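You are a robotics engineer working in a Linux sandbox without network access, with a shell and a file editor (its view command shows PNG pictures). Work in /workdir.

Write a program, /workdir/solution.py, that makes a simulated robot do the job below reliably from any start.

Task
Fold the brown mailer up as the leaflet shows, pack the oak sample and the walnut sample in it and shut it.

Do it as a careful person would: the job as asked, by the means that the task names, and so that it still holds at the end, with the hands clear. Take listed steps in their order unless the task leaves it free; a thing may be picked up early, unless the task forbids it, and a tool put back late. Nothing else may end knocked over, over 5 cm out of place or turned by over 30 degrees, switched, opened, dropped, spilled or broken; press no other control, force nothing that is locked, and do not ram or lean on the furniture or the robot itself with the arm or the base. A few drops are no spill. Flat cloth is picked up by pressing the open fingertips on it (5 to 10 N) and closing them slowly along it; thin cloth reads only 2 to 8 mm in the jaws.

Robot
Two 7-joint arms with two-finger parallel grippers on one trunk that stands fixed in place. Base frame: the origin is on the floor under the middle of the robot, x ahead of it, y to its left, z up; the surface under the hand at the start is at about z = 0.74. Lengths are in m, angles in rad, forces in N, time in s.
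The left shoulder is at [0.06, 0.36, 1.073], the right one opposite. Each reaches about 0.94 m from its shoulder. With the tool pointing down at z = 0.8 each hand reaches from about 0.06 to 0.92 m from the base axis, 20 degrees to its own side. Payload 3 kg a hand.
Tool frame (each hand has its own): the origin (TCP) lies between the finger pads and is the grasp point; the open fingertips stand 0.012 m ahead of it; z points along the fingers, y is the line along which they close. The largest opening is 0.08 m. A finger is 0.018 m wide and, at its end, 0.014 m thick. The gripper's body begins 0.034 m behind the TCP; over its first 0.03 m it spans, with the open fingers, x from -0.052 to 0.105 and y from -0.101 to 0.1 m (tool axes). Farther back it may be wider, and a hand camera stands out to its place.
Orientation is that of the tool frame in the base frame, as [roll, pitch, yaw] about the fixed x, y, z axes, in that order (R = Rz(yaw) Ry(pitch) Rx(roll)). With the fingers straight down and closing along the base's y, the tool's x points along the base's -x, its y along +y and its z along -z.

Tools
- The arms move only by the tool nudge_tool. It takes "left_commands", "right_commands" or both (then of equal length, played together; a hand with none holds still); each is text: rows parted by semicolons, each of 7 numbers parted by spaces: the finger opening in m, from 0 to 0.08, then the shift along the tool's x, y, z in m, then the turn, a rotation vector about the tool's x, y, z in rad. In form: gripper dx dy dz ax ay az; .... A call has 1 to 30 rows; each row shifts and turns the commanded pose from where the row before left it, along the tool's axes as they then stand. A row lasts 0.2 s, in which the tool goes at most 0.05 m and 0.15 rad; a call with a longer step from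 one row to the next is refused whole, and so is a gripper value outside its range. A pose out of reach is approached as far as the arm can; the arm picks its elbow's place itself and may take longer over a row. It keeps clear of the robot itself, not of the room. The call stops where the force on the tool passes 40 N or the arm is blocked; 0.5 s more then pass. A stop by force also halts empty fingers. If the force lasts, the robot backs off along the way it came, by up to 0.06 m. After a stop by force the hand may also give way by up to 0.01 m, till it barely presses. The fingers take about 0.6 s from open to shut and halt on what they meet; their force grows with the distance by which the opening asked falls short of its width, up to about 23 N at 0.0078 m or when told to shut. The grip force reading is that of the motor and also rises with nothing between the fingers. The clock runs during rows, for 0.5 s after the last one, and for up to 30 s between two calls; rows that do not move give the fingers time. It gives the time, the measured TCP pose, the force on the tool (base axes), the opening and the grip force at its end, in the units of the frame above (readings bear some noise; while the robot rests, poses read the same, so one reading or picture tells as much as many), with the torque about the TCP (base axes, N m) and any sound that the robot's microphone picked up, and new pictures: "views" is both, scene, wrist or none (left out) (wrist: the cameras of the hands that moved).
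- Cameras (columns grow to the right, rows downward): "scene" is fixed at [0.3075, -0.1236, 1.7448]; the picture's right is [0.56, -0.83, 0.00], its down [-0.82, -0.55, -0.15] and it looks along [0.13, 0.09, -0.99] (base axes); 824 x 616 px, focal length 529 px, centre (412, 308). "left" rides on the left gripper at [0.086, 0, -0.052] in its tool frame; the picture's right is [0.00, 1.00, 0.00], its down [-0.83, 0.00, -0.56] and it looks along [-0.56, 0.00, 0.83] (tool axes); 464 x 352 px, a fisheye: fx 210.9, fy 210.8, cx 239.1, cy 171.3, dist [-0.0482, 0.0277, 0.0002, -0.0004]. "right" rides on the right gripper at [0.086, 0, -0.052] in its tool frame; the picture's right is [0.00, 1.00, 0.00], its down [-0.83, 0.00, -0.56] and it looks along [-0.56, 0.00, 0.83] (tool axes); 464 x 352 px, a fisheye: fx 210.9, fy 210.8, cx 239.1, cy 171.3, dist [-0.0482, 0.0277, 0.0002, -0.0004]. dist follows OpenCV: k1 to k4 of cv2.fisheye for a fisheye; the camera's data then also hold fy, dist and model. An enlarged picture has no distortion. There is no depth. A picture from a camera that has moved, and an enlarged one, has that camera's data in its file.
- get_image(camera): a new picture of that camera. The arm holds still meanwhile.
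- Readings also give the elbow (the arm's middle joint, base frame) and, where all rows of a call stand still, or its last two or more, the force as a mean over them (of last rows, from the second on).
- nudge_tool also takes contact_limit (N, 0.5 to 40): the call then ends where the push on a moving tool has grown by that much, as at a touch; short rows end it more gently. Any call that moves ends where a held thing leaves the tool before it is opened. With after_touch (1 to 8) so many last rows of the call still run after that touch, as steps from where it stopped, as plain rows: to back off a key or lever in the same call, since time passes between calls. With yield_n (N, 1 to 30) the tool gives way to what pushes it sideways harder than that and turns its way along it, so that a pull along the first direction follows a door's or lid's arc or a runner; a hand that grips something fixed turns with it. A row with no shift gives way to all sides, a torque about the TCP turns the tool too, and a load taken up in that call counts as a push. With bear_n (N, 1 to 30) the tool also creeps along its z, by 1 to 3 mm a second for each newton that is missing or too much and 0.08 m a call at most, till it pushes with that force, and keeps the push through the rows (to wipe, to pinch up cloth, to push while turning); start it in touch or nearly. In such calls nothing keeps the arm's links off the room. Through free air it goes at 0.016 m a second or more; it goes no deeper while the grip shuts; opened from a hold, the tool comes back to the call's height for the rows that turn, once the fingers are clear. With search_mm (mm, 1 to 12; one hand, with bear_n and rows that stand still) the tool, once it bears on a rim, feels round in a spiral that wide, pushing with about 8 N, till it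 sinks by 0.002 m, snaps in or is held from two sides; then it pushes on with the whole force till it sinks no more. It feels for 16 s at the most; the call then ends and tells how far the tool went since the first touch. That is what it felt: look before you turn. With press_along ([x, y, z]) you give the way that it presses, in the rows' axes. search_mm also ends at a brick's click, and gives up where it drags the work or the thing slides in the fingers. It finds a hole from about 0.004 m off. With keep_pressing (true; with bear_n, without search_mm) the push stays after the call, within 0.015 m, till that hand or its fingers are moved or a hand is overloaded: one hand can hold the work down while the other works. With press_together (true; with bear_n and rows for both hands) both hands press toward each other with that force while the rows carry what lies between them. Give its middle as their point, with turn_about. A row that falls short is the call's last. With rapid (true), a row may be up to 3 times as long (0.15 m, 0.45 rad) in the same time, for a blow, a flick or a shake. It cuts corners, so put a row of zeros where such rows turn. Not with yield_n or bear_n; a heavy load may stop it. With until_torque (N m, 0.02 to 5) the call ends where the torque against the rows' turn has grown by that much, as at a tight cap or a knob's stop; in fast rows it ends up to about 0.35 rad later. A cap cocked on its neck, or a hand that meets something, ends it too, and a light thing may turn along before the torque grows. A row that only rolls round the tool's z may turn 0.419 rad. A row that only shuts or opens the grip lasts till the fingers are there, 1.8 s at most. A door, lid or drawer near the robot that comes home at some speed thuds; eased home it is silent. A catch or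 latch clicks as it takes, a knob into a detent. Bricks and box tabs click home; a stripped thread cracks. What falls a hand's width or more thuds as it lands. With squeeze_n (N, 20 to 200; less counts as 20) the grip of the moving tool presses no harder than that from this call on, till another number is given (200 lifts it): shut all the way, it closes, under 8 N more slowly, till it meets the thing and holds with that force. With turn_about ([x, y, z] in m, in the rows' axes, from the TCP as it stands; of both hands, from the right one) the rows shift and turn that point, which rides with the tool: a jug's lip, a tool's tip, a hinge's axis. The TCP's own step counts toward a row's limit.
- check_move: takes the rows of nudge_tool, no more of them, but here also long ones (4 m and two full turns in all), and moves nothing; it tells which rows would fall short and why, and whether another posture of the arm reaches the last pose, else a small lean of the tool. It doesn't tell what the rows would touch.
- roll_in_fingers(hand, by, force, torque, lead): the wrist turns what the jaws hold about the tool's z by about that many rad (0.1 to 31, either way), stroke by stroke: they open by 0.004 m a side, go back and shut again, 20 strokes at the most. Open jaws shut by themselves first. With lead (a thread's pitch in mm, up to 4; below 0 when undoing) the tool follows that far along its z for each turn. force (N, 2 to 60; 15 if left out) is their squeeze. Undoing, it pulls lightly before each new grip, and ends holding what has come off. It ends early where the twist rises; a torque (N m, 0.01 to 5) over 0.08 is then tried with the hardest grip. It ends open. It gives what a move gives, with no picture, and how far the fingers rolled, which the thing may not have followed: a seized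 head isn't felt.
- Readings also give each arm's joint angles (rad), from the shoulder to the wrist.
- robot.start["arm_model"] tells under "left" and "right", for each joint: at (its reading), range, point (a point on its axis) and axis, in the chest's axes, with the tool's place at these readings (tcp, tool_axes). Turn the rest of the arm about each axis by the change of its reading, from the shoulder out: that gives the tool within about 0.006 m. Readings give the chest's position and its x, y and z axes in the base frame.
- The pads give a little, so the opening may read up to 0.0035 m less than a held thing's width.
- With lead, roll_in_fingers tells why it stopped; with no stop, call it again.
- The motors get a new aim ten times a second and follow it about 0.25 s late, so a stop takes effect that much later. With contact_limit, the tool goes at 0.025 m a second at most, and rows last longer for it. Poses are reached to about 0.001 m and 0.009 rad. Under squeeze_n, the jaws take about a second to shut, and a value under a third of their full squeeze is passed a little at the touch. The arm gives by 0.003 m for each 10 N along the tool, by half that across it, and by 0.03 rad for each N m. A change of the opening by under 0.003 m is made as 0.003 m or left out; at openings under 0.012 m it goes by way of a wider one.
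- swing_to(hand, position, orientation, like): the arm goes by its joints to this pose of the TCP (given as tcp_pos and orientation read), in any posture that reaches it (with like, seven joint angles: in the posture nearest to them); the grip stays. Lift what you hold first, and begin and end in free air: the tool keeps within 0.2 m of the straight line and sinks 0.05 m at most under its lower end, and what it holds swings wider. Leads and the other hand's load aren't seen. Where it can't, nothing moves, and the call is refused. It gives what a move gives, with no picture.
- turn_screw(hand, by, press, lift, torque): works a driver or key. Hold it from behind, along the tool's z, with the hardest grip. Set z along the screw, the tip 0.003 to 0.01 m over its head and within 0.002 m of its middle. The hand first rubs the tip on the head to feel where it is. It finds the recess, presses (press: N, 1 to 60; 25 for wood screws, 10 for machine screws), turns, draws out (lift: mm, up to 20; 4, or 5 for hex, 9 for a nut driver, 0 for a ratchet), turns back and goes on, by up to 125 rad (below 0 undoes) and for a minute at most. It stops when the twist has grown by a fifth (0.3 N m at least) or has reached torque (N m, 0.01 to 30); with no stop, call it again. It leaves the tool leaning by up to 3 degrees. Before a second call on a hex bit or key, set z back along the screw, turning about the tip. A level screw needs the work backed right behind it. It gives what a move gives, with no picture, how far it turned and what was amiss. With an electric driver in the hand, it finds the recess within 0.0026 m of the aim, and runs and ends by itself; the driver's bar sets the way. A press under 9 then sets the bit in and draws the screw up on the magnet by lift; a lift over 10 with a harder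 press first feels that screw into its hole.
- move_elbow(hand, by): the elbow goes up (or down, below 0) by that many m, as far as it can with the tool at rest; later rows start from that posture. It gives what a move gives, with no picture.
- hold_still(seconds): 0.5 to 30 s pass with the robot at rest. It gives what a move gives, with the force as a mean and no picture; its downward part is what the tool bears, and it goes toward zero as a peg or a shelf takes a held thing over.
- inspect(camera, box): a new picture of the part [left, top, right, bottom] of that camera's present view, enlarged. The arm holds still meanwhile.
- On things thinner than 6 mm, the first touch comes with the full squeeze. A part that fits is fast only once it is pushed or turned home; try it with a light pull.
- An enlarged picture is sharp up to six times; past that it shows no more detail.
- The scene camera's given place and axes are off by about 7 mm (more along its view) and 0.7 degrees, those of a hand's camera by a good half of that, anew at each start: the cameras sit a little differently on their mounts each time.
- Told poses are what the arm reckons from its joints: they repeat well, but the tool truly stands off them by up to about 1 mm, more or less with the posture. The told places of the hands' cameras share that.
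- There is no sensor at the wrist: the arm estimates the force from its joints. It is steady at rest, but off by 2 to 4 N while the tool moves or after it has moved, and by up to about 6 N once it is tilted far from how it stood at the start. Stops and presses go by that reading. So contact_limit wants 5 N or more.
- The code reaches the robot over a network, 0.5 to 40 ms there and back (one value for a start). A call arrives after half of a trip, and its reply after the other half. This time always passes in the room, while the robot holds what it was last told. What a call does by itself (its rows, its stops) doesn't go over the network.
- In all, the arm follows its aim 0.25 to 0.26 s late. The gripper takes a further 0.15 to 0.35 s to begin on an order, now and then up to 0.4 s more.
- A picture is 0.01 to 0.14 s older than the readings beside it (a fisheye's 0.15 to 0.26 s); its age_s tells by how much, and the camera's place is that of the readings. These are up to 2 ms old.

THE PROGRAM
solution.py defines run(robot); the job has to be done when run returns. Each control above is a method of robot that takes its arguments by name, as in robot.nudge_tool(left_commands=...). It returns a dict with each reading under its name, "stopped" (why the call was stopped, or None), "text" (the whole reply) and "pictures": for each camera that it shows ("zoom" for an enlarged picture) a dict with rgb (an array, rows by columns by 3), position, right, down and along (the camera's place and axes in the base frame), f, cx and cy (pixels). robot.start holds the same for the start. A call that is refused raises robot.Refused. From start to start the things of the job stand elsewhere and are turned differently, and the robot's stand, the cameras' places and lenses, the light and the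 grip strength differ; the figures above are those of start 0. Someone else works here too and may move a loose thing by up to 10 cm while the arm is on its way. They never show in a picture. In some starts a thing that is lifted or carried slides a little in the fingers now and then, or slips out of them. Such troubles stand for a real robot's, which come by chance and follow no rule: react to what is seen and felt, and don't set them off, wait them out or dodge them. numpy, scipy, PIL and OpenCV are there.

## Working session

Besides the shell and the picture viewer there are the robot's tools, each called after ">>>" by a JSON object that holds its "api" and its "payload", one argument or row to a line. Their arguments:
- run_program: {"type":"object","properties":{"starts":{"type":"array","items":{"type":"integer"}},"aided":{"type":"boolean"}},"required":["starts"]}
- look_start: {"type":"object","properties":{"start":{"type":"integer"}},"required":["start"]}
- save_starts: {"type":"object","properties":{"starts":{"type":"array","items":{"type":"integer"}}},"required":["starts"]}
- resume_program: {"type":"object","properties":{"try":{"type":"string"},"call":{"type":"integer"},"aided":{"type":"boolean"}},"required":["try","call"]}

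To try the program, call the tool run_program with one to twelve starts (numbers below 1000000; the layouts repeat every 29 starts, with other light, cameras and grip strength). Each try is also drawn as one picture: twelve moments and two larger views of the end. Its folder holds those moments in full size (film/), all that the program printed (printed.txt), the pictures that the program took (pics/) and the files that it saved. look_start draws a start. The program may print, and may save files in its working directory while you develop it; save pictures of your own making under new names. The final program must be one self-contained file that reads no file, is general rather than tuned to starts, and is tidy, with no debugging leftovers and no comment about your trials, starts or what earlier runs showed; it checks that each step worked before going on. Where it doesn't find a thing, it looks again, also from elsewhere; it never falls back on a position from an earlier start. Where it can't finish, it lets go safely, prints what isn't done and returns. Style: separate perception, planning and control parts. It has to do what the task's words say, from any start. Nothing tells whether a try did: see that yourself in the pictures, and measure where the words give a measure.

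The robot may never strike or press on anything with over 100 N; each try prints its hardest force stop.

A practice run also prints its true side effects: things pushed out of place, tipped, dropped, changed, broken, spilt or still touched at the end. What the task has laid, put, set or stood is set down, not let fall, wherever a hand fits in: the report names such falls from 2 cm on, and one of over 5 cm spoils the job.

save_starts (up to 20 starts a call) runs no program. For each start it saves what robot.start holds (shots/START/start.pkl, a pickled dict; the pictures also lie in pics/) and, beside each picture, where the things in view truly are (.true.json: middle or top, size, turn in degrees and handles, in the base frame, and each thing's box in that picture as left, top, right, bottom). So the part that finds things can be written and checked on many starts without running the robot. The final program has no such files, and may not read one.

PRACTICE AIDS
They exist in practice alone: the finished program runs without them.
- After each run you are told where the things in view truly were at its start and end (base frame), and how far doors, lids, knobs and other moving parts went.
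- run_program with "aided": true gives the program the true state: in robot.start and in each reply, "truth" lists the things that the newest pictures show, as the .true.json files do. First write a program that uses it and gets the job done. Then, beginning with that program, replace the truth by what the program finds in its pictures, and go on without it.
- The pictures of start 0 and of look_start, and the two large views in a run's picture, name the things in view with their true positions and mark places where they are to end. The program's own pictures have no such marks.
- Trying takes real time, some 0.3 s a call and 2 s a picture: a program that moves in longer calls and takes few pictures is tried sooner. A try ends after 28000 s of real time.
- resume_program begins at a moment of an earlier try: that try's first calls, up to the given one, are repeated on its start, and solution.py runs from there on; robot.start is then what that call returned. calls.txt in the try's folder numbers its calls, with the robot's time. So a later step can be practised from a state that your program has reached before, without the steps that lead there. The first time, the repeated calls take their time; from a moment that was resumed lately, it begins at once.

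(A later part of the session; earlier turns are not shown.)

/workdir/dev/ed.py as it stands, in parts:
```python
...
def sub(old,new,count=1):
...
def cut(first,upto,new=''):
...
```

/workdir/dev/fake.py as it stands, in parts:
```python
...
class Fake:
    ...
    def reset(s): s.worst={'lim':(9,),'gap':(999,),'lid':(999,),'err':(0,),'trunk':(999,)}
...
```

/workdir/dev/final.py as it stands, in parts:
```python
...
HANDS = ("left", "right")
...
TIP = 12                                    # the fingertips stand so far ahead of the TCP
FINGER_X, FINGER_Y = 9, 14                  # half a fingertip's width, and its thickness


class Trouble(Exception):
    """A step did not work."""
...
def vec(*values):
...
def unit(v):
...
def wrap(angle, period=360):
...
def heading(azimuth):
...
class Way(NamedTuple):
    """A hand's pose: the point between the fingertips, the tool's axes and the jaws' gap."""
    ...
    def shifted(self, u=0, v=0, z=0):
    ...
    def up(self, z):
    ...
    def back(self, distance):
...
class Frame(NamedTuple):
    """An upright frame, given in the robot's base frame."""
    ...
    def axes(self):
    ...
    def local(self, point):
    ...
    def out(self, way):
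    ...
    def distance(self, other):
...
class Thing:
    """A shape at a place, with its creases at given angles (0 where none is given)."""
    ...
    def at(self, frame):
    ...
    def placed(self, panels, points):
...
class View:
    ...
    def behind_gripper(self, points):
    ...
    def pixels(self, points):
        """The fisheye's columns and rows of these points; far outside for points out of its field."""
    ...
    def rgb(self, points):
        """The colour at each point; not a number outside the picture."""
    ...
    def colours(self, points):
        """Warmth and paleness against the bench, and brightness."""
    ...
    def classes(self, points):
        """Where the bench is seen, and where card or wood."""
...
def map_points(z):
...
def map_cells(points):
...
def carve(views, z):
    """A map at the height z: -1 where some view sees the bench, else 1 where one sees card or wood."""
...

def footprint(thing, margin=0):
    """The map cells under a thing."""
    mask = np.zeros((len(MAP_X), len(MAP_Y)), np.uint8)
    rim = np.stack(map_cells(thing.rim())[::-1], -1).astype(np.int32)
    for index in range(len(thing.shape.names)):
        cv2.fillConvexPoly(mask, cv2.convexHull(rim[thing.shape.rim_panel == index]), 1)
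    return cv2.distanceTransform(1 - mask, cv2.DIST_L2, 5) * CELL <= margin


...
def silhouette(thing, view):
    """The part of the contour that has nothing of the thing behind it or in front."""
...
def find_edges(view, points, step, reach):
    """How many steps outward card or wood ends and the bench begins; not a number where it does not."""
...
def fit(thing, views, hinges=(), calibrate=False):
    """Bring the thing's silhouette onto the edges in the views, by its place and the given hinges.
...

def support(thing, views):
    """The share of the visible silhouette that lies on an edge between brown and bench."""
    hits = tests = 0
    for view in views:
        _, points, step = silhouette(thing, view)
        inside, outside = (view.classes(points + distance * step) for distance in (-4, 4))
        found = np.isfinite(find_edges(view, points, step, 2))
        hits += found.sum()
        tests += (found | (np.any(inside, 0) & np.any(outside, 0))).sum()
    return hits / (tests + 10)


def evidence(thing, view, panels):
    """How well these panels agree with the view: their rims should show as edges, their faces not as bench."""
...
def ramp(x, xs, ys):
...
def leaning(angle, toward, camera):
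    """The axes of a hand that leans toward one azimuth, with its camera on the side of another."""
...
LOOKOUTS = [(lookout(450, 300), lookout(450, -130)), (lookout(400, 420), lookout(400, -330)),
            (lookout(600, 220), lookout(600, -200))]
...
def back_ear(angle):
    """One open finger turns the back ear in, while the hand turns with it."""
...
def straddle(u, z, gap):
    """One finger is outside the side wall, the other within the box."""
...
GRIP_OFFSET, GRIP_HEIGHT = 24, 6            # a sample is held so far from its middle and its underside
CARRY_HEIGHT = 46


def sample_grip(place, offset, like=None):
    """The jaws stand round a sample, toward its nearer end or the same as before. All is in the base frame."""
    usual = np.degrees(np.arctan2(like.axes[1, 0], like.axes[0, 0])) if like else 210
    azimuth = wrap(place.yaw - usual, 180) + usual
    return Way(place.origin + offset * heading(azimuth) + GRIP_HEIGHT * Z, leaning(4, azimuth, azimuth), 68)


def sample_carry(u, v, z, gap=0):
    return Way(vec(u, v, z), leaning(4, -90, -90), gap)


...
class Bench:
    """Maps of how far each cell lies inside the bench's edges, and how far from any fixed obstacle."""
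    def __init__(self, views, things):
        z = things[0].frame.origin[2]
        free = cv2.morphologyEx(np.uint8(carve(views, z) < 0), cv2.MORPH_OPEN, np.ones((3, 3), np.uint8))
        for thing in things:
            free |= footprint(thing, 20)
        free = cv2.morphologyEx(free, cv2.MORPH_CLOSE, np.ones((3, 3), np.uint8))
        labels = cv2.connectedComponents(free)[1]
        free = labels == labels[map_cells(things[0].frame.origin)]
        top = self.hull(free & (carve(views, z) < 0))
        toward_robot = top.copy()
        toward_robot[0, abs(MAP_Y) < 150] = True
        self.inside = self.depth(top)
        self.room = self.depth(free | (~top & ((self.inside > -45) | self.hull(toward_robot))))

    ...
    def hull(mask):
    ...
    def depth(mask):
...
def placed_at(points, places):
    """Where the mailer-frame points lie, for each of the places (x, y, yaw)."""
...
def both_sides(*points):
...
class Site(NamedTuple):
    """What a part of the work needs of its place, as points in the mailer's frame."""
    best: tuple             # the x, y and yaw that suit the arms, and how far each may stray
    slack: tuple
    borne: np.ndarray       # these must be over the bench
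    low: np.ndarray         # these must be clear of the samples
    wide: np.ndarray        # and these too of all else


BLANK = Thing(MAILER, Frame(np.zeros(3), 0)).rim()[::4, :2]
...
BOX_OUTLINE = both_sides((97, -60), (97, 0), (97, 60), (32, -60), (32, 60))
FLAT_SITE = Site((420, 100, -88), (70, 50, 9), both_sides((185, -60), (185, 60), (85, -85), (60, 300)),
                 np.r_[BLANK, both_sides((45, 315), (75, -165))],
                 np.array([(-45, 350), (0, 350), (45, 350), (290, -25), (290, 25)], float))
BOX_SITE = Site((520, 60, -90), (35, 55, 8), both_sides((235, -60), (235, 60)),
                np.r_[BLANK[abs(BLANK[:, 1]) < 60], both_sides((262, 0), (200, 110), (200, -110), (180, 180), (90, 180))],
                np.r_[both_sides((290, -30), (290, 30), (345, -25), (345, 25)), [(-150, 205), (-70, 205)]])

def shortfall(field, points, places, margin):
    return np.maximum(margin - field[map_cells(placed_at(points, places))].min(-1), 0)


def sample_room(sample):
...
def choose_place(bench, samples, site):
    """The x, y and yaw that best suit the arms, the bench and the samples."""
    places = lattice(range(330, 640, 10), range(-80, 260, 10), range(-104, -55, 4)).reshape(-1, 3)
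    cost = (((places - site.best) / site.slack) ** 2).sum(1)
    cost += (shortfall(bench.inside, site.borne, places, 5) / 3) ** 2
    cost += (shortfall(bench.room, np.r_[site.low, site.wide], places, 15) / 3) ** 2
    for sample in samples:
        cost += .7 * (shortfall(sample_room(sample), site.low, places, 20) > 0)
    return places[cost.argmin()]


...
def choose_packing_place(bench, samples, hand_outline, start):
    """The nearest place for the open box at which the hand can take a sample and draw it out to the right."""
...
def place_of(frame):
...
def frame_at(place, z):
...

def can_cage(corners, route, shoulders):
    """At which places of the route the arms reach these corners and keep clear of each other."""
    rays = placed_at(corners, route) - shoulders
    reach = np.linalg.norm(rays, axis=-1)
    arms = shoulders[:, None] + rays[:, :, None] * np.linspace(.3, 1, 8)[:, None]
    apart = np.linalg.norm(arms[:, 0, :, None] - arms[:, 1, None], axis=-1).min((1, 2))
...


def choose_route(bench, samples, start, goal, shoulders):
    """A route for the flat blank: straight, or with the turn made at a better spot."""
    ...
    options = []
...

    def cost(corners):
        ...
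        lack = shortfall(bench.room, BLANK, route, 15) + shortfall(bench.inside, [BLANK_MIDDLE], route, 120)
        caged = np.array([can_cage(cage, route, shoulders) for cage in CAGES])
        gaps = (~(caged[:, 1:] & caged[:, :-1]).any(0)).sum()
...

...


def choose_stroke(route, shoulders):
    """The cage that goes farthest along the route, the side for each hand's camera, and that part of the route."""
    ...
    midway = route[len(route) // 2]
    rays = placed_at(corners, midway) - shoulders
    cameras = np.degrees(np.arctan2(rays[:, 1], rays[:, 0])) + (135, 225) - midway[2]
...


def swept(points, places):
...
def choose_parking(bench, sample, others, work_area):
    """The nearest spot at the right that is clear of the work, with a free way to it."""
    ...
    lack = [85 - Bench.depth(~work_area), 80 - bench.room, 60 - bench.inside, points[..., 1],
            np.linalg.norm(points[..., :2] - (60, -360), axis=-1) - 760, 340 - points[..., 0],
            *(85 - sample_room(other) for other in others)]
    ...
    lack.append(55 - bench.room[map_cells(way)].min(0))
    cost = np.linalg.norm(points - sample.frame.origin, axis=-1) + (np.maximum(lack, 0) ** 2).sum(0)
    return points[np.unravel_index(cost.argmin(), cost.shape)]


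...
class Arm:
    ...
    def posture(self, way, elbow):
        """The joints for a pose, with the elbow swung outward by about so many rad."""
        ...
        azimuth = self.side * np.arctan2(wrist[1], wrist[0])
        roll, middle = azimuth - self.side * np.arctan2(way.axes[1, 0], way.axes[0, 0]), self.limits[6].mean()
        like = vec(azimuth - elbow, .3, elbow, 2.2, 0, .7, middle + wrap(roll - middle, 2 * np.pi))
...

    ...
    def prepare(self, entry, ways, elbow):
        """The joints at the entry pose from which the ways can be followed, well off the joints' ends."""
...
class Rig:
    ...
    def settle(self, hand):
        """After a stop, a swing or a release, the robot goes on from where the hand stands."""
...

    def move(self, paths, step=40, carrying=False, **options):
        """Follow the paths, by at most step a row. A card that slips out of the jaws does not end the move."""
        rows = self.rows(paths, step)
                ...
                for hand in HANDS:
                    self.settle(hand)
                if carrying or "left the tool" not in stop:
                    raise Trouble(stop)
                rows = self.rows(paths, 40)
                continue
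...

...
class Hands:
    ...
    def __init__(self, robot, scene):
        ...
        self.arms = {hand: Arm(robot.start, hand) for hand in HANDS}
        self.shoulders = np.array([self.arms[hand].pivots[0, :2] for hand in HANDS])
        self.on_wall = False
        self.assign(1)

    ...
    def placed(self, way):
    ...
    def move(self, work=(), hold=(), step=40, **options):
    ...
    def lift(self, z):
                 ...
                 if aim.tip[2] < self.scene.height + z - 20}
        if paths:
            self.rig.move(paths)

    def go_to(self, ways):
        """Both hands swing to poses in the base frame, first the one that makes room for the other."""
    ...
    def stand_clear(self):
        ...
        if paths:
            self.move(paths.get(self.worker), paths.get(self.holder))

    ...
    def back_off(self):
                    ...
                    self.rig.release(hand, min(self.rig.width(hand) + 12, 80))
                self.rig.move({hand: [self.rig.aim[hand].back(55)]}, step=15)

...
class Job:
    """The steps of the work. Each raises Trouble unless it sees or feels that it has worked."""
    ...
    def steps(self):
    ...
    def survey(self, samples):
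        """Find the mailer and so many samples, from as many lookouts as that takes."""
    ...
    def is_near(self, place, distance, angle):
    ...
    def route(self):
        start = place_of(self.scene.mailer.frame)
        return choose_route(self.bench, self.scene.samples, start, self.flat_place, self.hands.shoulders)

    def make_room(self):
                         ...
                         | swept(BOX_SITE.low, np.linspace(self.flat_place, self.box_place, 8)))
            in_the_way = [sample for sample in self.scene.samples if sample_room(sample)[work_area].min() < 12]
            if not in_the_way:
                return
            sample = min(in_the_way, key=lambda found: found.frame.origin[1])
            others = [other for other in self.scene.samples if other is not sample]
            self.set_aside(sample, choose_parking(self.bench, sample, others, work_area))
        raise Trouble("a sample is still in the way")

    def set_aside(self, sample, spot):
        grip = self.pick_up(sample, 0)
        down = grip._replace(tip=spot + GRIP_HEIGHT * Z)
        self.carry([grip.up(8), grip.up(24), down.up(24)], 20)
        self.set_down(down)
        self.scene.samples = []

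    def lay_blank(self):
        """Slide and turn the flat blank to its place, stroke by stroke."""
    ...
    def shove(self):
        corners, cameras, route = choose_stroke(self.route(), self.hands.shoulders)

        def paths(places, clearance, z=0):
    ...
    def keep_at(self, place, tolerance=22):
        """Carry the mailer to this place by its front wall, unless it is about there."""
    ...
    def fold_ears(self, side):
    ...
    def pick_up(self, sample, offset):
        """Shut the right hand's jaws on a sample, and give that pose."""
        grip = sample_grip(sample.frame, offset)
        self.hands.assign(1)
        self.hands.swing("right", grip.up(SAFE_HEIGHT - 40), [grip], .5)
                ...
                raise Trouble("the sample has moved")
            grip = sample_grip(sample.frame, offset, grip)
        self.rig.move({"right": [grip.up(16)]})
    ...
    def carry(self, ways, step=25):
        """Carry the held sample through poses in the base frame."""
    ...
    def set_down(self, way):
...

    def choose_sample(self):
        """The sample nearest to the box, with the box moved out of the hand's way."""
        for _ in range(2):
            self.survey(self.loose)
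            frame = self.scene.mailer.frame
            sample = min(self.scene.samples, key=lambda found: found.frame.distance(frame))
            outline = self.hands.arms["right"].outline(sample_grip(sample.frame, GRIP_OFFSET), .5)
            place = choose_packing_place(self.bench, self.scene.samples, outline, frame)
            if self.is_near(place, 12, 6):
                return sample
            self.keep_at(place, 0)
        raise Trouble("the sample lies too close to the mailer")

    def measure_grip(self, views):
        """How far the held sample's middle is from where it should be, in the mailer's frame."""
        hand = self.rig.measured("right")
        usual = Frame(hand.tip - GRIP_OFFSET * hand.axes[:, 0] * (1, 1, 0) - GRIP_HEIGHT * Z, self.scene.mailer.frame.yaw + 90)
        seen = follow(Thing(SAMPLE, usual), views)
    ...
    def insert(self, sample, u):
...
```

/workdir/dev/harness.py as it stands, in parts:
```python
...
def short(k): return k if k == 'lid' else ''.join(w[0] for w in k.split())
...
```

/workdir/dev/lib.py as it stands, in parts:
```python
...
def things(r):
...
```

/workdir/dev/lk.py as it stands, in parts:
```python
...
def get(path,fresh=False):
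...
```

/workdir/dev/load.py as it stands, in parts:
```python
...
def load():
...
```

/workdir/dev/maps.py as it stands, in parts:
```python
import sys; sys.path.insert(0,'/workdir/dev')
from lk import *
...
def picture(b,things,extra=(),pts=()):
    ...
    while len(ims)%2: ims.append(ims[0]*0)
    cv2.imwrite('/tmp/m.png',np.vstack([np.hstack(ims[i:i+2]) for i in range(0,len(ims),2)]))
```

```bash
cd /workdir; cat > /tmp/e3.py <<'E'
import sys; sys.path.insert(0,'/workdir/dev')
from ed import *
# support: an edge against something else than the bench tells nothing
cut('def support(thing, views):',None,'''def support(thing, views):
    """The share of the silhouette that lies on an edge between brown and bench, where that can be told."""
    hits = tests = 0
    for view in views:
        _, points, step = silhouette(thing, view)
        inside, outside = points - 4 * step, points + 4 * step
        (bare, brown), (bench, brown_too) = view.classes(inside), view.classes(outside)
        alike = np.linalg.norm(view.colours(inside)[:2] - view.colours(outside)[:2], axis=0) < .12
        found = np.isfinite(find_edges(view, points, step, 2))
        hits += found.sum()
        tests += (found | bare | (brown & (bench | (brown_too & alike)))).sum()
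    return hits / (tests + 10)
''')
sub('''def footprint(thing, margin=0):''','''def bare_bench(views, z):
    """A map of where the bench shows, to the camera that looks most steeply down on each cell."""
    points = map_points(z)
    steepness = [unit(view.eye - points)[..., 2] * np.isfinite(view.rgb(points)[..., 0]) * ~view.behind_gripper(points)
                 for view in views]
    return np.choose(np.argmax(steepness, 0), [view.classes(points)[0] for view in views])


def footprint(thing, margin=0):''')
cut('''        free = cv2.morphologyEx(np.uint8(carve(views, z) < 0)''','''        toward_robot = top.copy()''','''        bare = cv2.morphologyEx(np.uint8(bare_bench(views, z)), cv2.MORPH_OPEN, np.ones((3, 3), np.uint8)) > 0
        free = np.any([bare, *(footprint(thing, 20) for thing in things)], 0)
        _, blobs, sizes, _ = cv2.connectedComponentsWithStats(np.uint8(~free))
        labels = cv2.connectedComponents(np.uint8(free | (sizes[blobs, cv2.CC_STAT_AREA] < 15)))[1]
        free = labels == labels[map_cells(things[0].frame.origin)]
        top = self.hull(free & bare)
''')
sub('both_sides((235, -60), (235, 60))','both_sides((185, -55), (185, 55))')
sub('''    cost = np.linalg.norm(points - sample.frame.origin, axis=-1) + (np.maximum(lack, 0) ** 2).sum(0)
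''','''    cost = np.linalg.norm(points - sample.frame.origin, axis=-1) + (np.maximum(lack, 0) ** 2).sum(0)
    cost += 3 * np.maximum(125 - bench.room, 0)
''')
sub('np.linalg.norm(points[..., :2] - (60, -360), axis=-1) - 760','stretch(points) - EASY_REACH + 15')
cut('def sample_grip(place, offset, like=None):','def sample_carry','''def stretch(points):
    """How far the right arm has to reach out."""
    return np.linalg.norm(points[..., :2] - (60, -360), axis=-1)


def sample_grip(place, like=None, offset=GRIP_OFFSET):
    """The jaws stand round a sample, toward its nearer end or the same as before. All is in the base frame."""
    usual = np.degrees(np.arctan2(like.axes[1, 0], like.axes[0, 0])) if like else 210
    azimuth = wrap(place.yaw - usual, 180) + usual
    lean = ramp(stretch(place.origin), (EASY_REACH, EASY_REACH + 60), (4, 18))
    return Way(place.origin + offset * heading(azimuth) + GRIP_HEIGHT * Z, leaning(lean, azimuth, azimuth), 68)


''')
sub('CARRY_HEIGHT = 46\n','CARRY_HEIGHT = 46\nEASY_REACH = 760                            # of an upright hand, from its shoulder\n')
sub('sample_grip(sample.frame, GRIP_OFFSET), .5)','sample_grip(sample.frame), .5)')
sub('grip = sample_grip(sample.frame, offset)\n','grip = sample_grip(sample.frame, None, offset)\n')
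sub('sample_grip(sample.frame, offset, grip)','sample_grip(sample.frame, grip, offset)')
cut('            in_the_way = [sample for sample','    def lay_blank','''            in_the_way = [sample for sample in self.scene.samples if sample_room(sample)[work_area].min() < 12]
            if not in_the_way:
                return
            self.set_aside(min(in_the_way, key=lambda sample: sample.frame.origin[1]), work_area)
        raise Trouble("a sample is still in the way")

    def set_aside(self, sample, work_area):
        spot = choose_parking(self.bench, sample, [other for other in self.scene.samples if other is not sample], work_area)
        offset = GRIP_OFFSET * (stretch(sample.frame.origin) > EASY_REACH)
        grip = self.pick_up(sample, offset)
        down = grip._replace(tip=spot + offset * unit(grip.axes[:, 0] * (1, 1, 0)) + GRIP_HEIGHT * Z)
        self.carry([grip.up(8), grip.up(24), down.up(24)], 20)
        self.set_down(down)

''')
cut('    def choose_sample(self):','    def measure_grip','''    def choose_sample(self):
        """The sample nearest to the box, within easy reach and with the box out of the hand's way."""
        for _ in range(3):
            self.survey(self.loose)
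            frame = self.scene.mailer.frame
            sample = min(self.scene.samples, key=lambda found: found.frame.distance(frame))
            outline = self.hands.arms["right"].outline(sample_grip(sample.frame), .5)
            place = choose_packing_place(self.bench, self.scene.samples, outline, frame)
            if not self.is_near(place, 12, 6):
                self.keep_at(place, 0)
            elif stretch(sample.frame.origin) > EASY_REACH + 10:
                self.set_aside(sample, swept(BOX_SITE.low, [place]))
            else:
                return sample
        raise Trouble("the sample lies too close to the mailer")

''')
# lenient lifting
sub('''    def move(self, paths, step=40, carrying=False, **options):
        """Follow the paths, by at most step a row. A card that slips out of the jaws does not end the move."""''',
'''    def move(self, paths, step=40, carrying=False, roughly=False, **options):
        """Follow the paths, by at most step a row.

        Unless carrying, a card that slips out of the jaws does not end the move; roughly, it may fall short.
        """''')
sub('''                    self.settle(hand)
                raise Trouble("a pose was out of reach")''','''                    self.settle(hand)
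                if roughly:
                    return
                raise Trouble("a pose was out of reach")''')
sub('''        if paths:
            self.rig.move(paths)''','''        if paths:
            self.rig.move(paths, roughly=True)''')
sub('self.move(paths.get(self.worker), paths.get(self.holder))','self.move(paths.get(self.worker), paths.get(self.holder), roughly=True)')
sub('self.rig.move({hand: [self.rig.aim[hand].back(55)]}, step=15)','self.rig.move({hand: [self.rig.aim[hand].back(55)]}, step=15, roughly=True)')
E
python3 /tmp/e3.py; cat > dev/dry.py <<'E'
"""kinematic dry run of the real Job: python3 dev/dry.py flat|box x y yaw ..."""
import sys; sys.path.insert(0,'/workdir/dev')
import numpy as np,pickle,load,fake
F=load.load(); S=pickle.load(open('/workdir/shots/0/start.pkl','rb'))
def make(place):
    f=fake.Fake(); f.start={**S,**f.start}; j=F.Job(f); sc=j.scene
    sc.mailer=F.Thing(F.MAILER,F.frame_at(place,740.3)); j.flat_place=j.box_place=np.array(place,float)
    sc.look=lambda *a:[]; sc.follow_mailer=lambda *a,**k:True; sc.read=lambda *a:None; sc.find_mailer=lambda *a:True; sc.find_samples=lambda *a:True
    j.rig.press=lambda h,w,n:j.rig.move({h:[w]}); j.rig.width=lambda h:3 if j.loose==2 else 49; j.seat_side_wall=lambda side:(j.hands.move([F.straddle(90,20,0),F.straddle(90,120,30)]),j.tabs_home.update({side:2}))
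    j.hands.go_to(F.LOOKOUTS[0]); return f,j
def run(kind,place):
    f,j=make(place); out=[]
    for title,step in list(j.steps())[5:]:
        flat=title in ("fold the front wall","raise the tuck flap's edge","fold the back wall")
        if flat!=(kind=='flat') or title.startswith('pack'): continue
        f.reset(); step(); W=f.worst; bad=[]
        if W['err'][0]>1: bad.append('err%s'%(W['err'][:2],))
        if W['lim'][0]<.04: bad.append('lim%s'%(W['lim'][:2],))
        if W['gap'][0]<15: bad.append('gap%s'%(W['gap'][:3],))
        if bad: out.append(title[-14:]+':'+' '.join(bad))
    return out
if __name__=='__main__':
    a=np.array(sys.argv[2:],float).reshape(-1,3)
    for p in a: print(sys.argv[1],p,run(sys.argv[1],p),flush=True)
E
time python3 dev/dry.py flat 410 110 -88 330 100 -88 540 160 -84 500 190 -70 480 220 -75 & python3 dev/dry.py box 520 60 -90 570 135 -78 560 170 -88 550 200 -84; wait
```

```text
flat [410. 110. -88.] [" the back wall:err(914, 'r') lim(0.0, 'r7') gap(-22, 'body', 'hub')"]
flat [330. 100. -88.] []
box [520.  60. -90.] ["the right ears:err(942, 'r') lim(0.0, 'l7') gap(-34, 'fore', 'fore')", " the left ears:err(940, 'l') lim(0.0, 'l7') gap(-76, 'fore', 'plate')", " right wall in:err(906, 'l') lim(0.0, 'l2')", "e left wall in:gap(6, 'body', 'body')", "the right wing:err(272, 'r') lim(0.0, 'r2')", " the left wing:err(398, 'l') lim(0.0, 'l2')"]
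flat [540. 160. -84.] [" the back wall:err(938, 'r') lim(0.0, 'r7') gap(-30, 'body', 'hub')"]
flat [500. 190. -70.] ["ck flap's edge:err(49, 'r') lim(0.0, 'r4')", " the back wall:err(928, 'r') lim(0.0, 'r7') gap(-35, 'body', 'hub')"]
flat [480. 220. -75.] ["ck flap's edge:err(511, 'r') lim(0.0, 'r2')", " the back wall:err(930, 'r') lim(0.0, 'r7') gap(-30, 'body', 'hub')"]
box [570. 135. -78.] ["the right ears:err(929, 'l') lim(0.0, 'l7') gap(-25, 'fore', 'fore')", " the left ears:err(938, 'r') lim(0.0, 'l7') gap(-76, 'fore', 'fore')", " right wall in:err(916, 'l') lim(0.0, 'l2')", "e left wall in:err(912, 'r') lim(0.0, 'r7')", "the right wing:err(408, 'r') lim(0.0, 'r2')", " the left wing:err(373, 'l') lim(0.0, 'l2')"]
box [560. 170. -88.] ["the right ears:err(1840, 'r') lim(0.0, 'l7') gap(-58, 'fore', 'fore')", " the left ears:err(931, 'r') lim(0.0, 'r7') gap(-55, 'body', 'body')", " right wall in:err(928, 'l') lim(0.0, 'l2')", "e left wall in:gap(6, 'body', 'body')", "the right wing:err(280, 'r') lim(0.0, 'r5')", " the left wing:err(455, 'l') lim(0.0, 'l2')"]
box [550. 200. -84.] ["the right ears:err(1851, 'r') lim(0.0, 'l7') gap(-55, 'fore', 'fore')", " the left ears:err(930, 'r') lim(0.0, 'r7') gap(-55, 'body', 'body')", " right wall in:err(1019, 'r') lim(0.0, 'l2') gap(-89, 'hub', 'hub')", "e left wall in:gap(6, 'body', 'body')", "the right wing:err(294, 'r') lim(0.0, 'r2')", " the left wing:err(471, 'l') lim(0.0, 'l2')"]
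real	0m11.322s
user	0m11.083s
sys	0m0.056s
```

```bash
cd /workdir; cat > /tmp/q.py <<'E'
import sys; sys.path.insert(0,'/workdir/dev')
from dry import *
np.set_printoptions(precision=2,suppress=True,linewidth=200)
f,j=make((520,60,-90)); sw=f.swing_to; nt=f.nudge_tool
def s2(**k):
    r=sw(**k); print('swing',k['hand'],np.array(k['position']),np.array(k['like']),f.q[k['hand']],f.worst['err']); return r
def n2(**k):
    r=nt(**k); print('nudge',f.calls,f.q['left'],f.q['right'],f.worst['err']); return r
f.swing_to=s2; f.nudge_tool=n2
j.fold_ears(1)
E
python3 /tmp/q.py | head -12
```

```text
swing right [ 0.56 -0.14  1.07] [ 1.64  1.26 -1.9   2.12  1.57  1.92  2.08] [ 1.64  1.26 -1.9   2.12  1.57  1.92  2.08] (654, 'r', 4)
swing left [0.52 0.25 1.07] [ 1.39  1.65 -2.12  2.24  1.57  2.3   2.08] [ 1.39  1.66 -2.12  2.24  1.57  2.31  2.08] (654, 'r', 4)
nudge 6 [ 2.03  1.51 -1.41  2.55  1.97  1.6  -0.2 ] [ 2.09  1.25 -1.49  2.27  1.86  1.41  0.36] (942, 'r', 6)
nudge 7 [ 2.04  1.51 -1.38  2.55  1.99  1.59 -0.2 ] [ 2.09  1.25 -1.49  2.27  1.86  1.41  0.36] (942, 'r', 6)
nudge 8 [ 2.04  1.51 -1.38  2.55  1.99  1.59 -0.2 ] [ 1.26  1.32 -1.17  1.5   1.66  1.85  1.82] (942, 'r', 6)
nudge 9 [ 2.04  1.51 -1.38  2.55  1.99  1.59 -0.2 ] [ 1.16  1.4  -1.17  1.34  1.61  1.88  1.83] (942, 'r', 6)
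nudge 11 [ 2.04  1.51 -1.38  2.55  1.99  1.59 -0.2 ] [ 1.62  1.22 -1.34  1.69  1.72  1.57  2.01] (942, 'r', 6)
nudge 12 [ 2.04  1.51 -1.38  2.55  1.99  1.59 -0.2 ] [ 1.57  1.24 -1.22  1.84  1.98  1.44  1.86] (942, 'r', 6)
nudge 14 [ 2.04  1.51 -1.38  2.55  1.99  1.59 -0.2 ] [ 1.66  1.15 -1.38  1.91  1.75  1.56  1.89] (942, 'r', 6)
nudge 15 [ 2.02  1.51 -1.43  2.55  1.95  1.62 -0.21] [ 1.84  1.05 -1.57  2.04  1.63  1.63  1.94] (942, 'r', 6)
```

```bash
cd /workdir; cat > /tmp/q.py <<'E'
import sys; sys.path.insert(0,'/workdir/dev')
from dry import *
np.set_printoptions(precision=2,suppress=True,linewidth=200)
f,j=make((520,60,-90)); print(f.q,f.worst,f.calls)
A=j.hands.arms['right']; w=F.LOOKOUTS[0][1]
print(A.posture(w,.3),A.prepare(w,[w],.3),A.zero,A.limits.T)
w=j.hands.placed(F.back_ear(0).shifted(60,11,10))
for e in (.8,.6,.4,.2): print(e,A.posture(w,e))
E
python3 /tmp/q.py | head -22
```

```text
{'left': array([ 0.24, -0.25, -0.1 ,  2.25,  0.02,  1.49,  0.14]), 'right': array([ 0.17, -0.1 ,  0.28,  2.09,  0.18,  1.47,  0.4 ])} {'lim': (0.9, 'l4', 1), 'gap': (268, 'body', 'plate', 1), 'lid': (999,), 'err': (0, 'r', 3), 'trunk': (999,)} 3
[ 0.17 -0.1   0.28  2.09  0.18  1.47  0.4 ] [ 0.17 -0.1   0.28  2.09  0.18  1.47  0.4 ] [ 0.07  0.03 -0.02  2.06  0.    1.05  0.05] [[-2.86 -1.73 -2.86  0.1  -2.86 -0.58 -3.65]
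 [ 2.86  1.73  2.86  3.04  2.86  3.12  2.08]]
0.8 [ 0.55  0.5  -0.17  2.2   1.2   0.57  2.08]
0.6 [ 0.59  0.51 -0.21  2.2   1.22  0.58  2.08]
0.4 [ 0.64  0.51 -0.26  2.19  1.24  0.6   2.08]
0.2 [ 0.69  0.52 -0.32  2.19  1.27  0.63  2.08]
```

```bash
cd /workdir; python3 - <<'E'
import sys; sys.path.insert(0,'/workdir/dev')
from ed import *
sub("roll, middle = azimuth - self.side * np.arctan2(way.axes[1, 0], way.axes[0, 0]), self.limits[6].mean()","roll, middle = azimuth - self.side * np.arctan2(-way.axes[1, 0], -way.axes[0, 0]), self.limits[6].mean()")
E
python3 /tmp/q.py | tail -4; time python3 dev/dry.py flat 410 110 -88 330 100 -88 350 110 -76 540 160 -84 500 190 -70 480 220 -75 500 100 -88 & python3 dev/dry.py box 520 60 -90 480 60 -88 570 135 -78 560 170 -88 550 200 -84; wait
```

```text
0.8 [-0.5   0.71  0.79  2.3   0.01  0.22 -1.45]
0.6 [-0.48  0.7   0.78  2.3   0.07  0.22 -1.49]
0.4 [-0.45  0.68  0.76  2.3   0.14  0.22 -1.54]
0.2 [-0.42  0.66  0.74  2.3   0.23  0.23 -1.61]
flat [410. 110. -88.] []
box [520.  60. -90.] [" right wall in:gap(6, 'body', 'body')", "e left wall in:gap(6, 'body', 'body')"]
flat [330. 100. -88.] []
flat [350. 110. -76.] []
box [480.  60. -88.] [" right wall in:gap(6, 'body', 'body')", "e left wall in:gap(6, 'body', 'body')"]
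flat [540. 160. -84.] [" the back wall:err(588, 'l') lim(0.0, 'l2') gap(-11, 'l6', 'body')"]
flat [500. 190. -70.] ["ck flap's edge:err(50, 'r') lim(0.0, 'r4')"]
box [570. 135. -78.] [" right wall in:gap(6, 'body', 'body')", "e left wall in:gap(6, 'body', 'body')"]
flat [480. 220. -75.] ["ck flap's edge:err(533, 'r') lim(0.0, 'r2')"]
flat [500. 100. -88.] [" the back wall:err(9, 'l')"]
box [560. 170. -88.] [" right wall in:gap(6, 'body', 'body')", "e left wall in:gap(6, 'body', 'body')"]
box [550. 200. -84.] [" right wall in:err(549, 'r') lim(0.0, 'r2')", "e left wall in:gap(6, 'body', 'body')"]
real	0m8.480s
user	0m8.402s
sys	0m0.024s
```

```bash
cd /workdir; cat > /tmp/scan.py <<'E'
import sys; sys.path.insert(0,'/workdir/dev')
from dry import *
from multiprocessing import Pool
kind=sys.argv[1]; xs,ys,yaws=eval(sys.argv[2])
def f(p):
    o=[s for s in run(kind,p) if not (s.endswith("gap(6, 'body', 'body')") and 'err' not in s and 'lim' not in s)]
    return ''.join(s.split(':')[0].split()[-2][0]+s.split(':')[1][0] for s in o) or '.'
P=[(x,y,a) for a in yaws for x in xs for y in ys]
R=dict(zip(P,Pool(2).map(f,P)))
for a in yaws:
    print('yaw',a,'y:',ys)
    for x in xs: print('  ',x,*['%-7s'%R[x,y,a] for y in ys])
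E
time python3 /tmp/scan.py flat "(330,380,430,470,500,530),(40,70,100,130,160,190,220),(-96,-88,-80,-72,-64)"
```

```text
yaw -96 y: (40, 70, 100, 130, 160, 190, 220)
   330 fgbl    .       .       bl      be      be      be     
   380 .       .       .       .       .       bl      be     
   430 .       .       .       .       .       .       .      
   470 be      be      .       .       .       .       .      
   500 be      be      be      be      be      be      be     
   530 be      be      be      be      be      be      be     
yaw -88 y: (40, 70, 100, 130, 160, 190, 220)
   330 .       .       .       .       be      be      be     
   380 .       .       .       .       .       bl      be     
   430 .       .       .       .       .       .       .      
   470 .       .       .       .       .       .       .      
   500 be      be      be      be      .       .       .      
   530 be      be      be      be      be      be      febe   
yaw -80 y: (40, 70, 100, 130, 160, 190, 220)
   330 .       .       .       .       bl      be      be     
   380 .       .       .       .       .       .       bl     
   430 .       .       .       .       .       .       .      
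   470 .       .       .       .       .       .       .      
   500 .       fe      .       .       .       .       fe     
   530 be      be      be      be      be      febe    febe   
yaw -72 y: (40, 70, 100, 130, 160, 190, 220)
   330 .       .       .       .       .       bl      be     
   380 bg      .       bg      .       .       .       .      
   430 .       .       .       .       .       .       .      
   470 .       .       .       .       .       .       fe     
   500 .       .       .       .       .       fe      fe     
   530 .       .       .       fe      fe      fe      fe     
yaw -64 y: (40, 70, 100, 130, 160, 190, 220)
   330 .       bg      .       bg      .       be      be     
   380 .       .       .       .       .       .       .      
   430 fl      .       .       .       .       .       fe     
   470 .       .       .       .       .       fe      fe     
   500 .       .       .       fe      fe      fe      fe     
   530 .       fe      fe      fe      fe      fe      fe     
real	1m54.715s
user	3m42.924s
sys	0m0.107s
```

```bash
cd /workdir; cat > /tmp/e4.py <<'E'
import sys; sys.path.insert(0,'/workdir/dev')
from ed import *
sub('''    wide: np.ndarray        # and these too of all else
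''','''    wide: np.ndarray        # and these too of all else
    far: list               # the left arm and the right must reach these
''')
cut('FLAT_SITE = Site(','def shortfall','''FLAT_SITE = Site(best=(420, 100, -88), slack=(70, 50, 9),
                 borne=both_sides((185, 0), (185, 60), (85, -80), (60, 300)),
                 low=np.r_[BLANK, both_sides((45, 315), (75, -165))],
                 wide=np.r_[both_sides((0, 350), (45, 350)), [(290, -25), (290, 25)]],
                 far=[(0, 305), (70, 135)])
BOX_SITE = Site(best=(520, 60, -90), slack=(35, 55, 8),
                borne=both_sides((185, -55), (185, 55)),
                low=np.r_[BLANK[abs(BLANK[:, 1]) < 60], both_sides((262, 0), (200, 110), (200, -110), (180, 180), (90, 180))],
                wide=np.r_[both_sides((290, -30), (290, 30), (345, -25), (345, 25)), [(-150, 205), (-70, 205)]],
                far=[(-70, 140), (40, 90)])


''')
sub('''    for sample in samples:
        cost += .7 *''','''    cost += (np.maximum(np.linalg.norm(placed_at(site.far, places) - SHOULDERS, axis=-1) - EASY_REACH, 0) ** 2).sum(1) / 9
    for sample in samples:
        cost += .7 *''')
sub('''FINGER_X, FINGER_Y = 9, 14                  # half a fingertip's width, and its thickness
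''','''FINGER_X, FINGER_Y = 9, 14                  # half a fingertip's width, and its thickness
SHOULDERS = np.array([(60, 360), (60, -360)])
EASY_REACH = 760                            # of an upright hand, from its shoulder
''')
sub('CARRY_HEIGHT = 46\nEASY_REACH = 760                            # of an upright hand, from its shoulder\n','CARRY_HEIGHT = 46\n')
sub('points[..., :2] - (60, -360)','points[..., :2] - SHOULDERS[1]')
sub('def can_cage(corners, route, shoulders):','def can_cage(corners, route):')
sub('rays = placed_at(corners, route) - shoulders','rays = placed_at(corners, route) - SHOULDERS')
sub('arms = shoulders[:, None]','arms = SHOULDERS[:, None]')
sub('start, goal, shoulders):','start, goal):')
sub('can_cage(cage, route, shoulders)','can_cage(cage, route)',2)
sub('def choose_stroke(route, shoulders):','def choose_stroke(route):')
sub('placed_at(corners, midway) - shoulders','placed_at(corners, midway) - SHOULDERS')
sub('''        self.shoulders = np.array([self.arms[hand].pivots[0, :2] for hand in HANDS])\n''','')
sub('start, self.flat_place, self.hands.shoulders)','start, self.flat_place)')
sub('choose_stroke(self.route(), self.hands.shoulders)','choose_stroke(self.route())')
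E
python3 /tmp/e4.py; cat > dev/planchk.py <<'E'
import sys; sys.path.insert(0,'/workdir/dev')
from maps import *
np.set_printoptions(precision=0,suppress=True,linewidth=200)
ims=[]
for run in sys.argv[1:]:
    L=[get(f) for f in sorted(glob.glob(f'runs/{run}/look_0[2-6]*.pkl'))]; L=[D for D in L if D['step'].startswith('choose')]
    V=sum([D['V'] for D in L],[]); D=L[-1]; m=D['E']
    sm=[F.Thing(F.SAMPLE,F.Frame(F.vec(*np.array(q['centre'][:2])*1e3,m.frame.origin[2]),q['yaw'])) for k,q in D['truth'].items() if 'sample' in k]
    b=F.Bench(V,[m,*sm]); flat,box=(F.choose_place(b,sm,s) for s in (F.FLAT_SITE,F.BOX_SITE)); p=F.place_of(m.frame); print(run,p,'flat',flat,'box',box); old=list(sm)
    for k in range(3):
        route=F.choose_route(b,sm,p,flat); area=F.swept(F.BLANK,route)|F.swept(F.FLAT_SITE.low,[flat])|F.swept(F.BOX_SITE.low,np.linspace(flat,box,8))
        w=[s for s in sm if F.sample_room(s)[area].min()<12]
        if not w: break
        s=min(w,key=lambda s:s.frame.origin[1]); sp=F.choose_parking(b,s,[o for o in sm if o is not s],area); c=F.map_cells(sp)
        print('   park',F.place_of(s.frame),sp,'work %.0f room %.0f inside %.0f stretch %.0f'%(F.Bench.depth(~area)[c],b.room[c],b.inside[c],F.stretch(sp))); sm[sm.index(s)]=s.at(F.Frame(sp,s.frame.yaw))
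    else: print('   STILL IN THE WAY')
    for k in range(5):
        if np.linalg.norm((p-flat)[:2])<15 and abs(F.wrap((p-flat)[2]))<4: break
        c,cam,r=F.choose_stroke(F.choose_route(b,sm,p,flat)); p=r[-1]; print('   stroke',p,'lack %.0f'%F.shortfall(b.room,F.BLANK,r,15).max())
    ims.append(picture(b,[m,*sm,F.Thing(F.MAILER,F.frame_at(flat,740))],pts=[F.placed_at(np.r_[F.BOX_SITE.wide,F.BOX_OUTLINE],box)]))
while len(ims)%2: ims.append(ims[0]*0)
cv2.imwrite('/tmp/m.png',np.vstack([np.hstack(ims[i:i+2]) for i in range(0,len(ims),2)]))
E
python3 dev/planchk.py 092_start3 092_start12 092_start19 092_start25
cat > dev/sup.py <<'E'
"""follow on every dumped look: support and error"""
import sys; sys.path.insert(0,'/workdir/dev')
from lk import *
np.set_printoptions(precision=1,suppress=True)
for run in sys.argv[1:]:
    out=[]
    for f in sorted(glob.glob(f'runs/{run}/look_*.pkl')):
        D=get(f)
        if len(D['V'])<2 or D['step'].startswith(('find','cal','choose')): continue
        T=D['T']; t=F.fit(T,D['V']); off=T.at(F.Frame(T.frame.origin+(25,25,0),T.frame.yaw+8)); w=F.fit(off,D['V'])
        out.append('%s %.2f(%.2f%s)'%(f[-7:-4],F.support(t,D['V']),F.support(w,D['V']),'' if w.frame.distance(T.frame)>4 else '='))
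    print(run,*out)
E
python3 dev/sup.py 092_start25 092_start19
```

```text
092_start3 [575. 147. 187.] flat [490. 150. -84.] box [540. 170. -88.]
   park [799.  10.  55.] [ 825. -260.  740.] work 205 room 60 inside 67 stretch 772
   stroke [490. 150. 276.] lack 0
092_start12 [504. 187. 122.] flat [340.  80. -92.] box [490.  60. -88.]
   park [ 373. -138.  -80.] [ 345. -270.  740.] work 87 room 110 inside 115 stretch 299
   stroke [418. 118. 236.] lack 20
   stroke [340.  80. 268.] lack 20
092_start19 [452. 100. 334.] flat [410. 120. -84.] box [530.  60. -88.]
   park [400. -85. 172.] [ 650. -220.  740.] work 86 room 126 inside 350 stretch 606
   stroke [410. 120. 276.] lack 0
092_start25 [344.  92. 262.] flat [330. 100. -88.] box [490.  80. -84.]
   park [ 347. -199. -169.] [ 360. -250.  740.] work 86 room 125 inside 130 stretch 320
   park [ 481. -196.  137.] [ 570. -245.  740.] work 85 room 128 inside 340 stretch 523
   stroke [330. 100. 272.] lack 0
092_start25 067 0.93(0.25) 089 0.93(0.25) 095 0.91(0.91=) 105 0.93(0.25) 111 0.67(0.65=) 119 0.93(0.25) 125 0.69(0.70=) 133 0.92(0.24) 139 0.59(0.61=) 147 0.93(0.24)
092_start19 067 0.94(0.94=) 073 0.88(0.88=) 083 0.96(0.96=) 089 0.90(0.16) 100 0.97(0.25) 106 0.80(0.80=) 121 0.96(0.54) 127 0.84(0.13) 138 0.97(0.32) 144 0.92(0.92=) 163 0.91(0.91=) 168 0.91(0.91=) 177 0.95(0.95=) 183 0.86(0.51) 196 0.94(0.94=) 202 0.86(0.86=) 216 0.92(0.92=) 222 0.94(0.18) 260 0.96(0.96=) 266 0.89(0.89=) 300 0.92(0.91=) 305 0.97(0.97=) 323 0.96(0.96=) 334 0.94(0.94=) 338 0.96(0.96=) 356 0.96(0.96=) 367 0.94(0.94=) 373 0.94(0.94=) 387 0.96(0.96=) 393 0.92(0.92=) 407 0.93(0.93=) 413 0.92(0.92=) 429 0.96(0.96=)
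```

View /tmp/m.png

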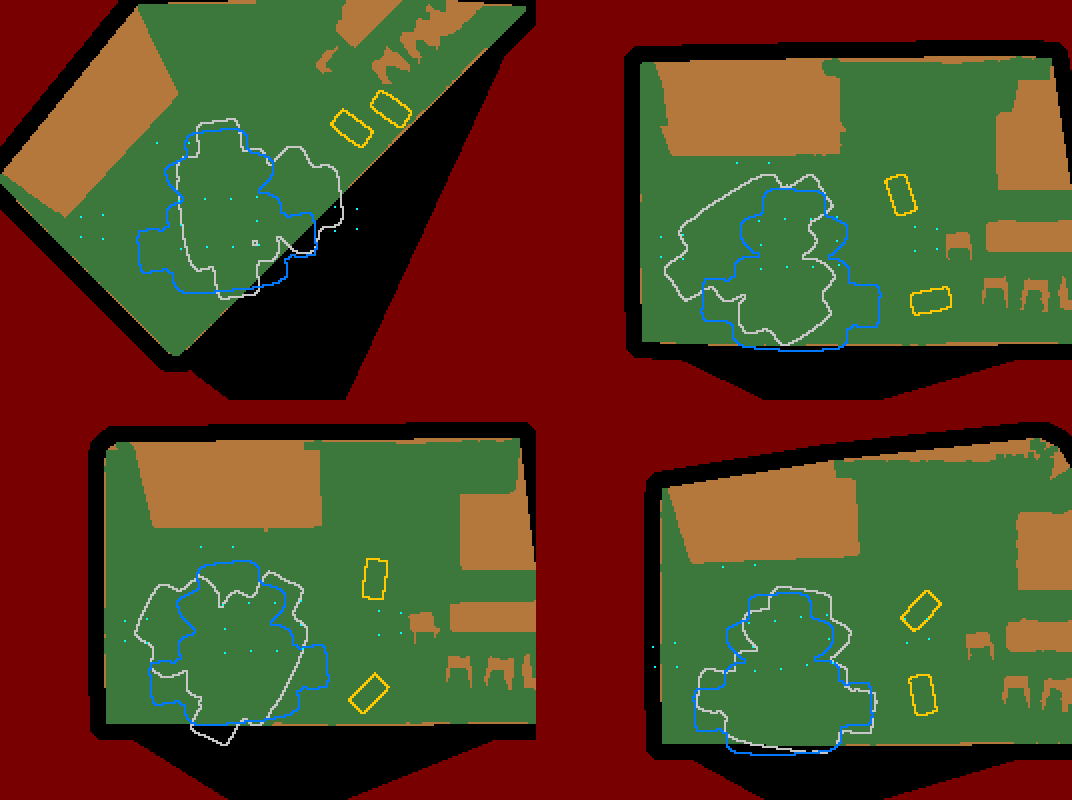

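```bash
cd /workdir; python3 - <<'E'
import sys; sys.path.insert(0,'/workdir/dev')
from ed import *
sub("self.room = self.depth(free | (~top & ((self.inside > -45) | self.hull(toward_robot))))","self.room = self.depth(free | ((self.inside < 15) & ((self.inside > -45) | self.hull(toward_robot))))")
sub("(EASY_REACH, EASY_REACH + 60), (4, 18))","(FAR_REACH, FAR_REACH + 35), (4, 18))")
sub("offset = GRIP_OFFSET * (stretch(sample.frame.origin) > EASY_REACH)","offset = GRIP_OFFSET * (stretch(sample.frame.origin) > EASY_REACH)")
sub("stretch(sample.frame.origin) > EASY_REACH + 10:","stretch(sample.frame.origin) > FAR_REACH:")
sub("EASY_REACH = 760                            # of an upright hand, from its shoulder","EASY_REACH, FAR_REACH = 760, 785            # of an upright hand, from its shoulder")
E
cat > /tmp/q.py <<'E'
import sys; sys.path.insert(0,'/workdir/dev')
from lk import *
D=get(sys.argv[1]); t=F.fit(D['T'],D['V']); print(D['T'].frame.local(t.frame.origin)); ims=[]
for view in D['V']:
    im=cv2.resize(np.ascontiguousarray(view.picture['rgb'][...,::-1]),None,fx=1.5,fy=1.5)
    _, points, step = F.silhouette(t, view)
    inside, outside = points - 4 * step, points + 4 * step
    (bare, brown), (bench, brown_too) = view.classes(inside), view.classes(outside)
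    alike = np.linalg.norm(view.colours(inside)[:2] - view.colours(outside)[:2], axis=0) < .12
    found = np.isfinite(F.find_edges(view, points, step, 2))
    for q,f,b,m1,m2 in zip(view.pixels(points),found,bare,brown&bench,brown&brown_too&alike):
        c=(0,255,0) if f else (255,0,0) if b else (0,0,255) if m1 else (255,0,255) if m2 else (120,120,120)
        cv2.circle(im,(int(q[0]*1.5),int(q[1]*1.5)),2,c,-1)
    ims.append(im); print(found.sum(),(bare&~found).sum(),(brown&bench&~found).sum(),(brown&brown_too&alike&~found).sum())
cv2.imwrite('/tmp/d.png',np.hstack(ims))
E
python3 /tmp/q.py runs/092_start25/look_139.pkl
```

```text
[ 1.22  0.54 -0.  ]
27 0 0 9
2 0 0 1
```

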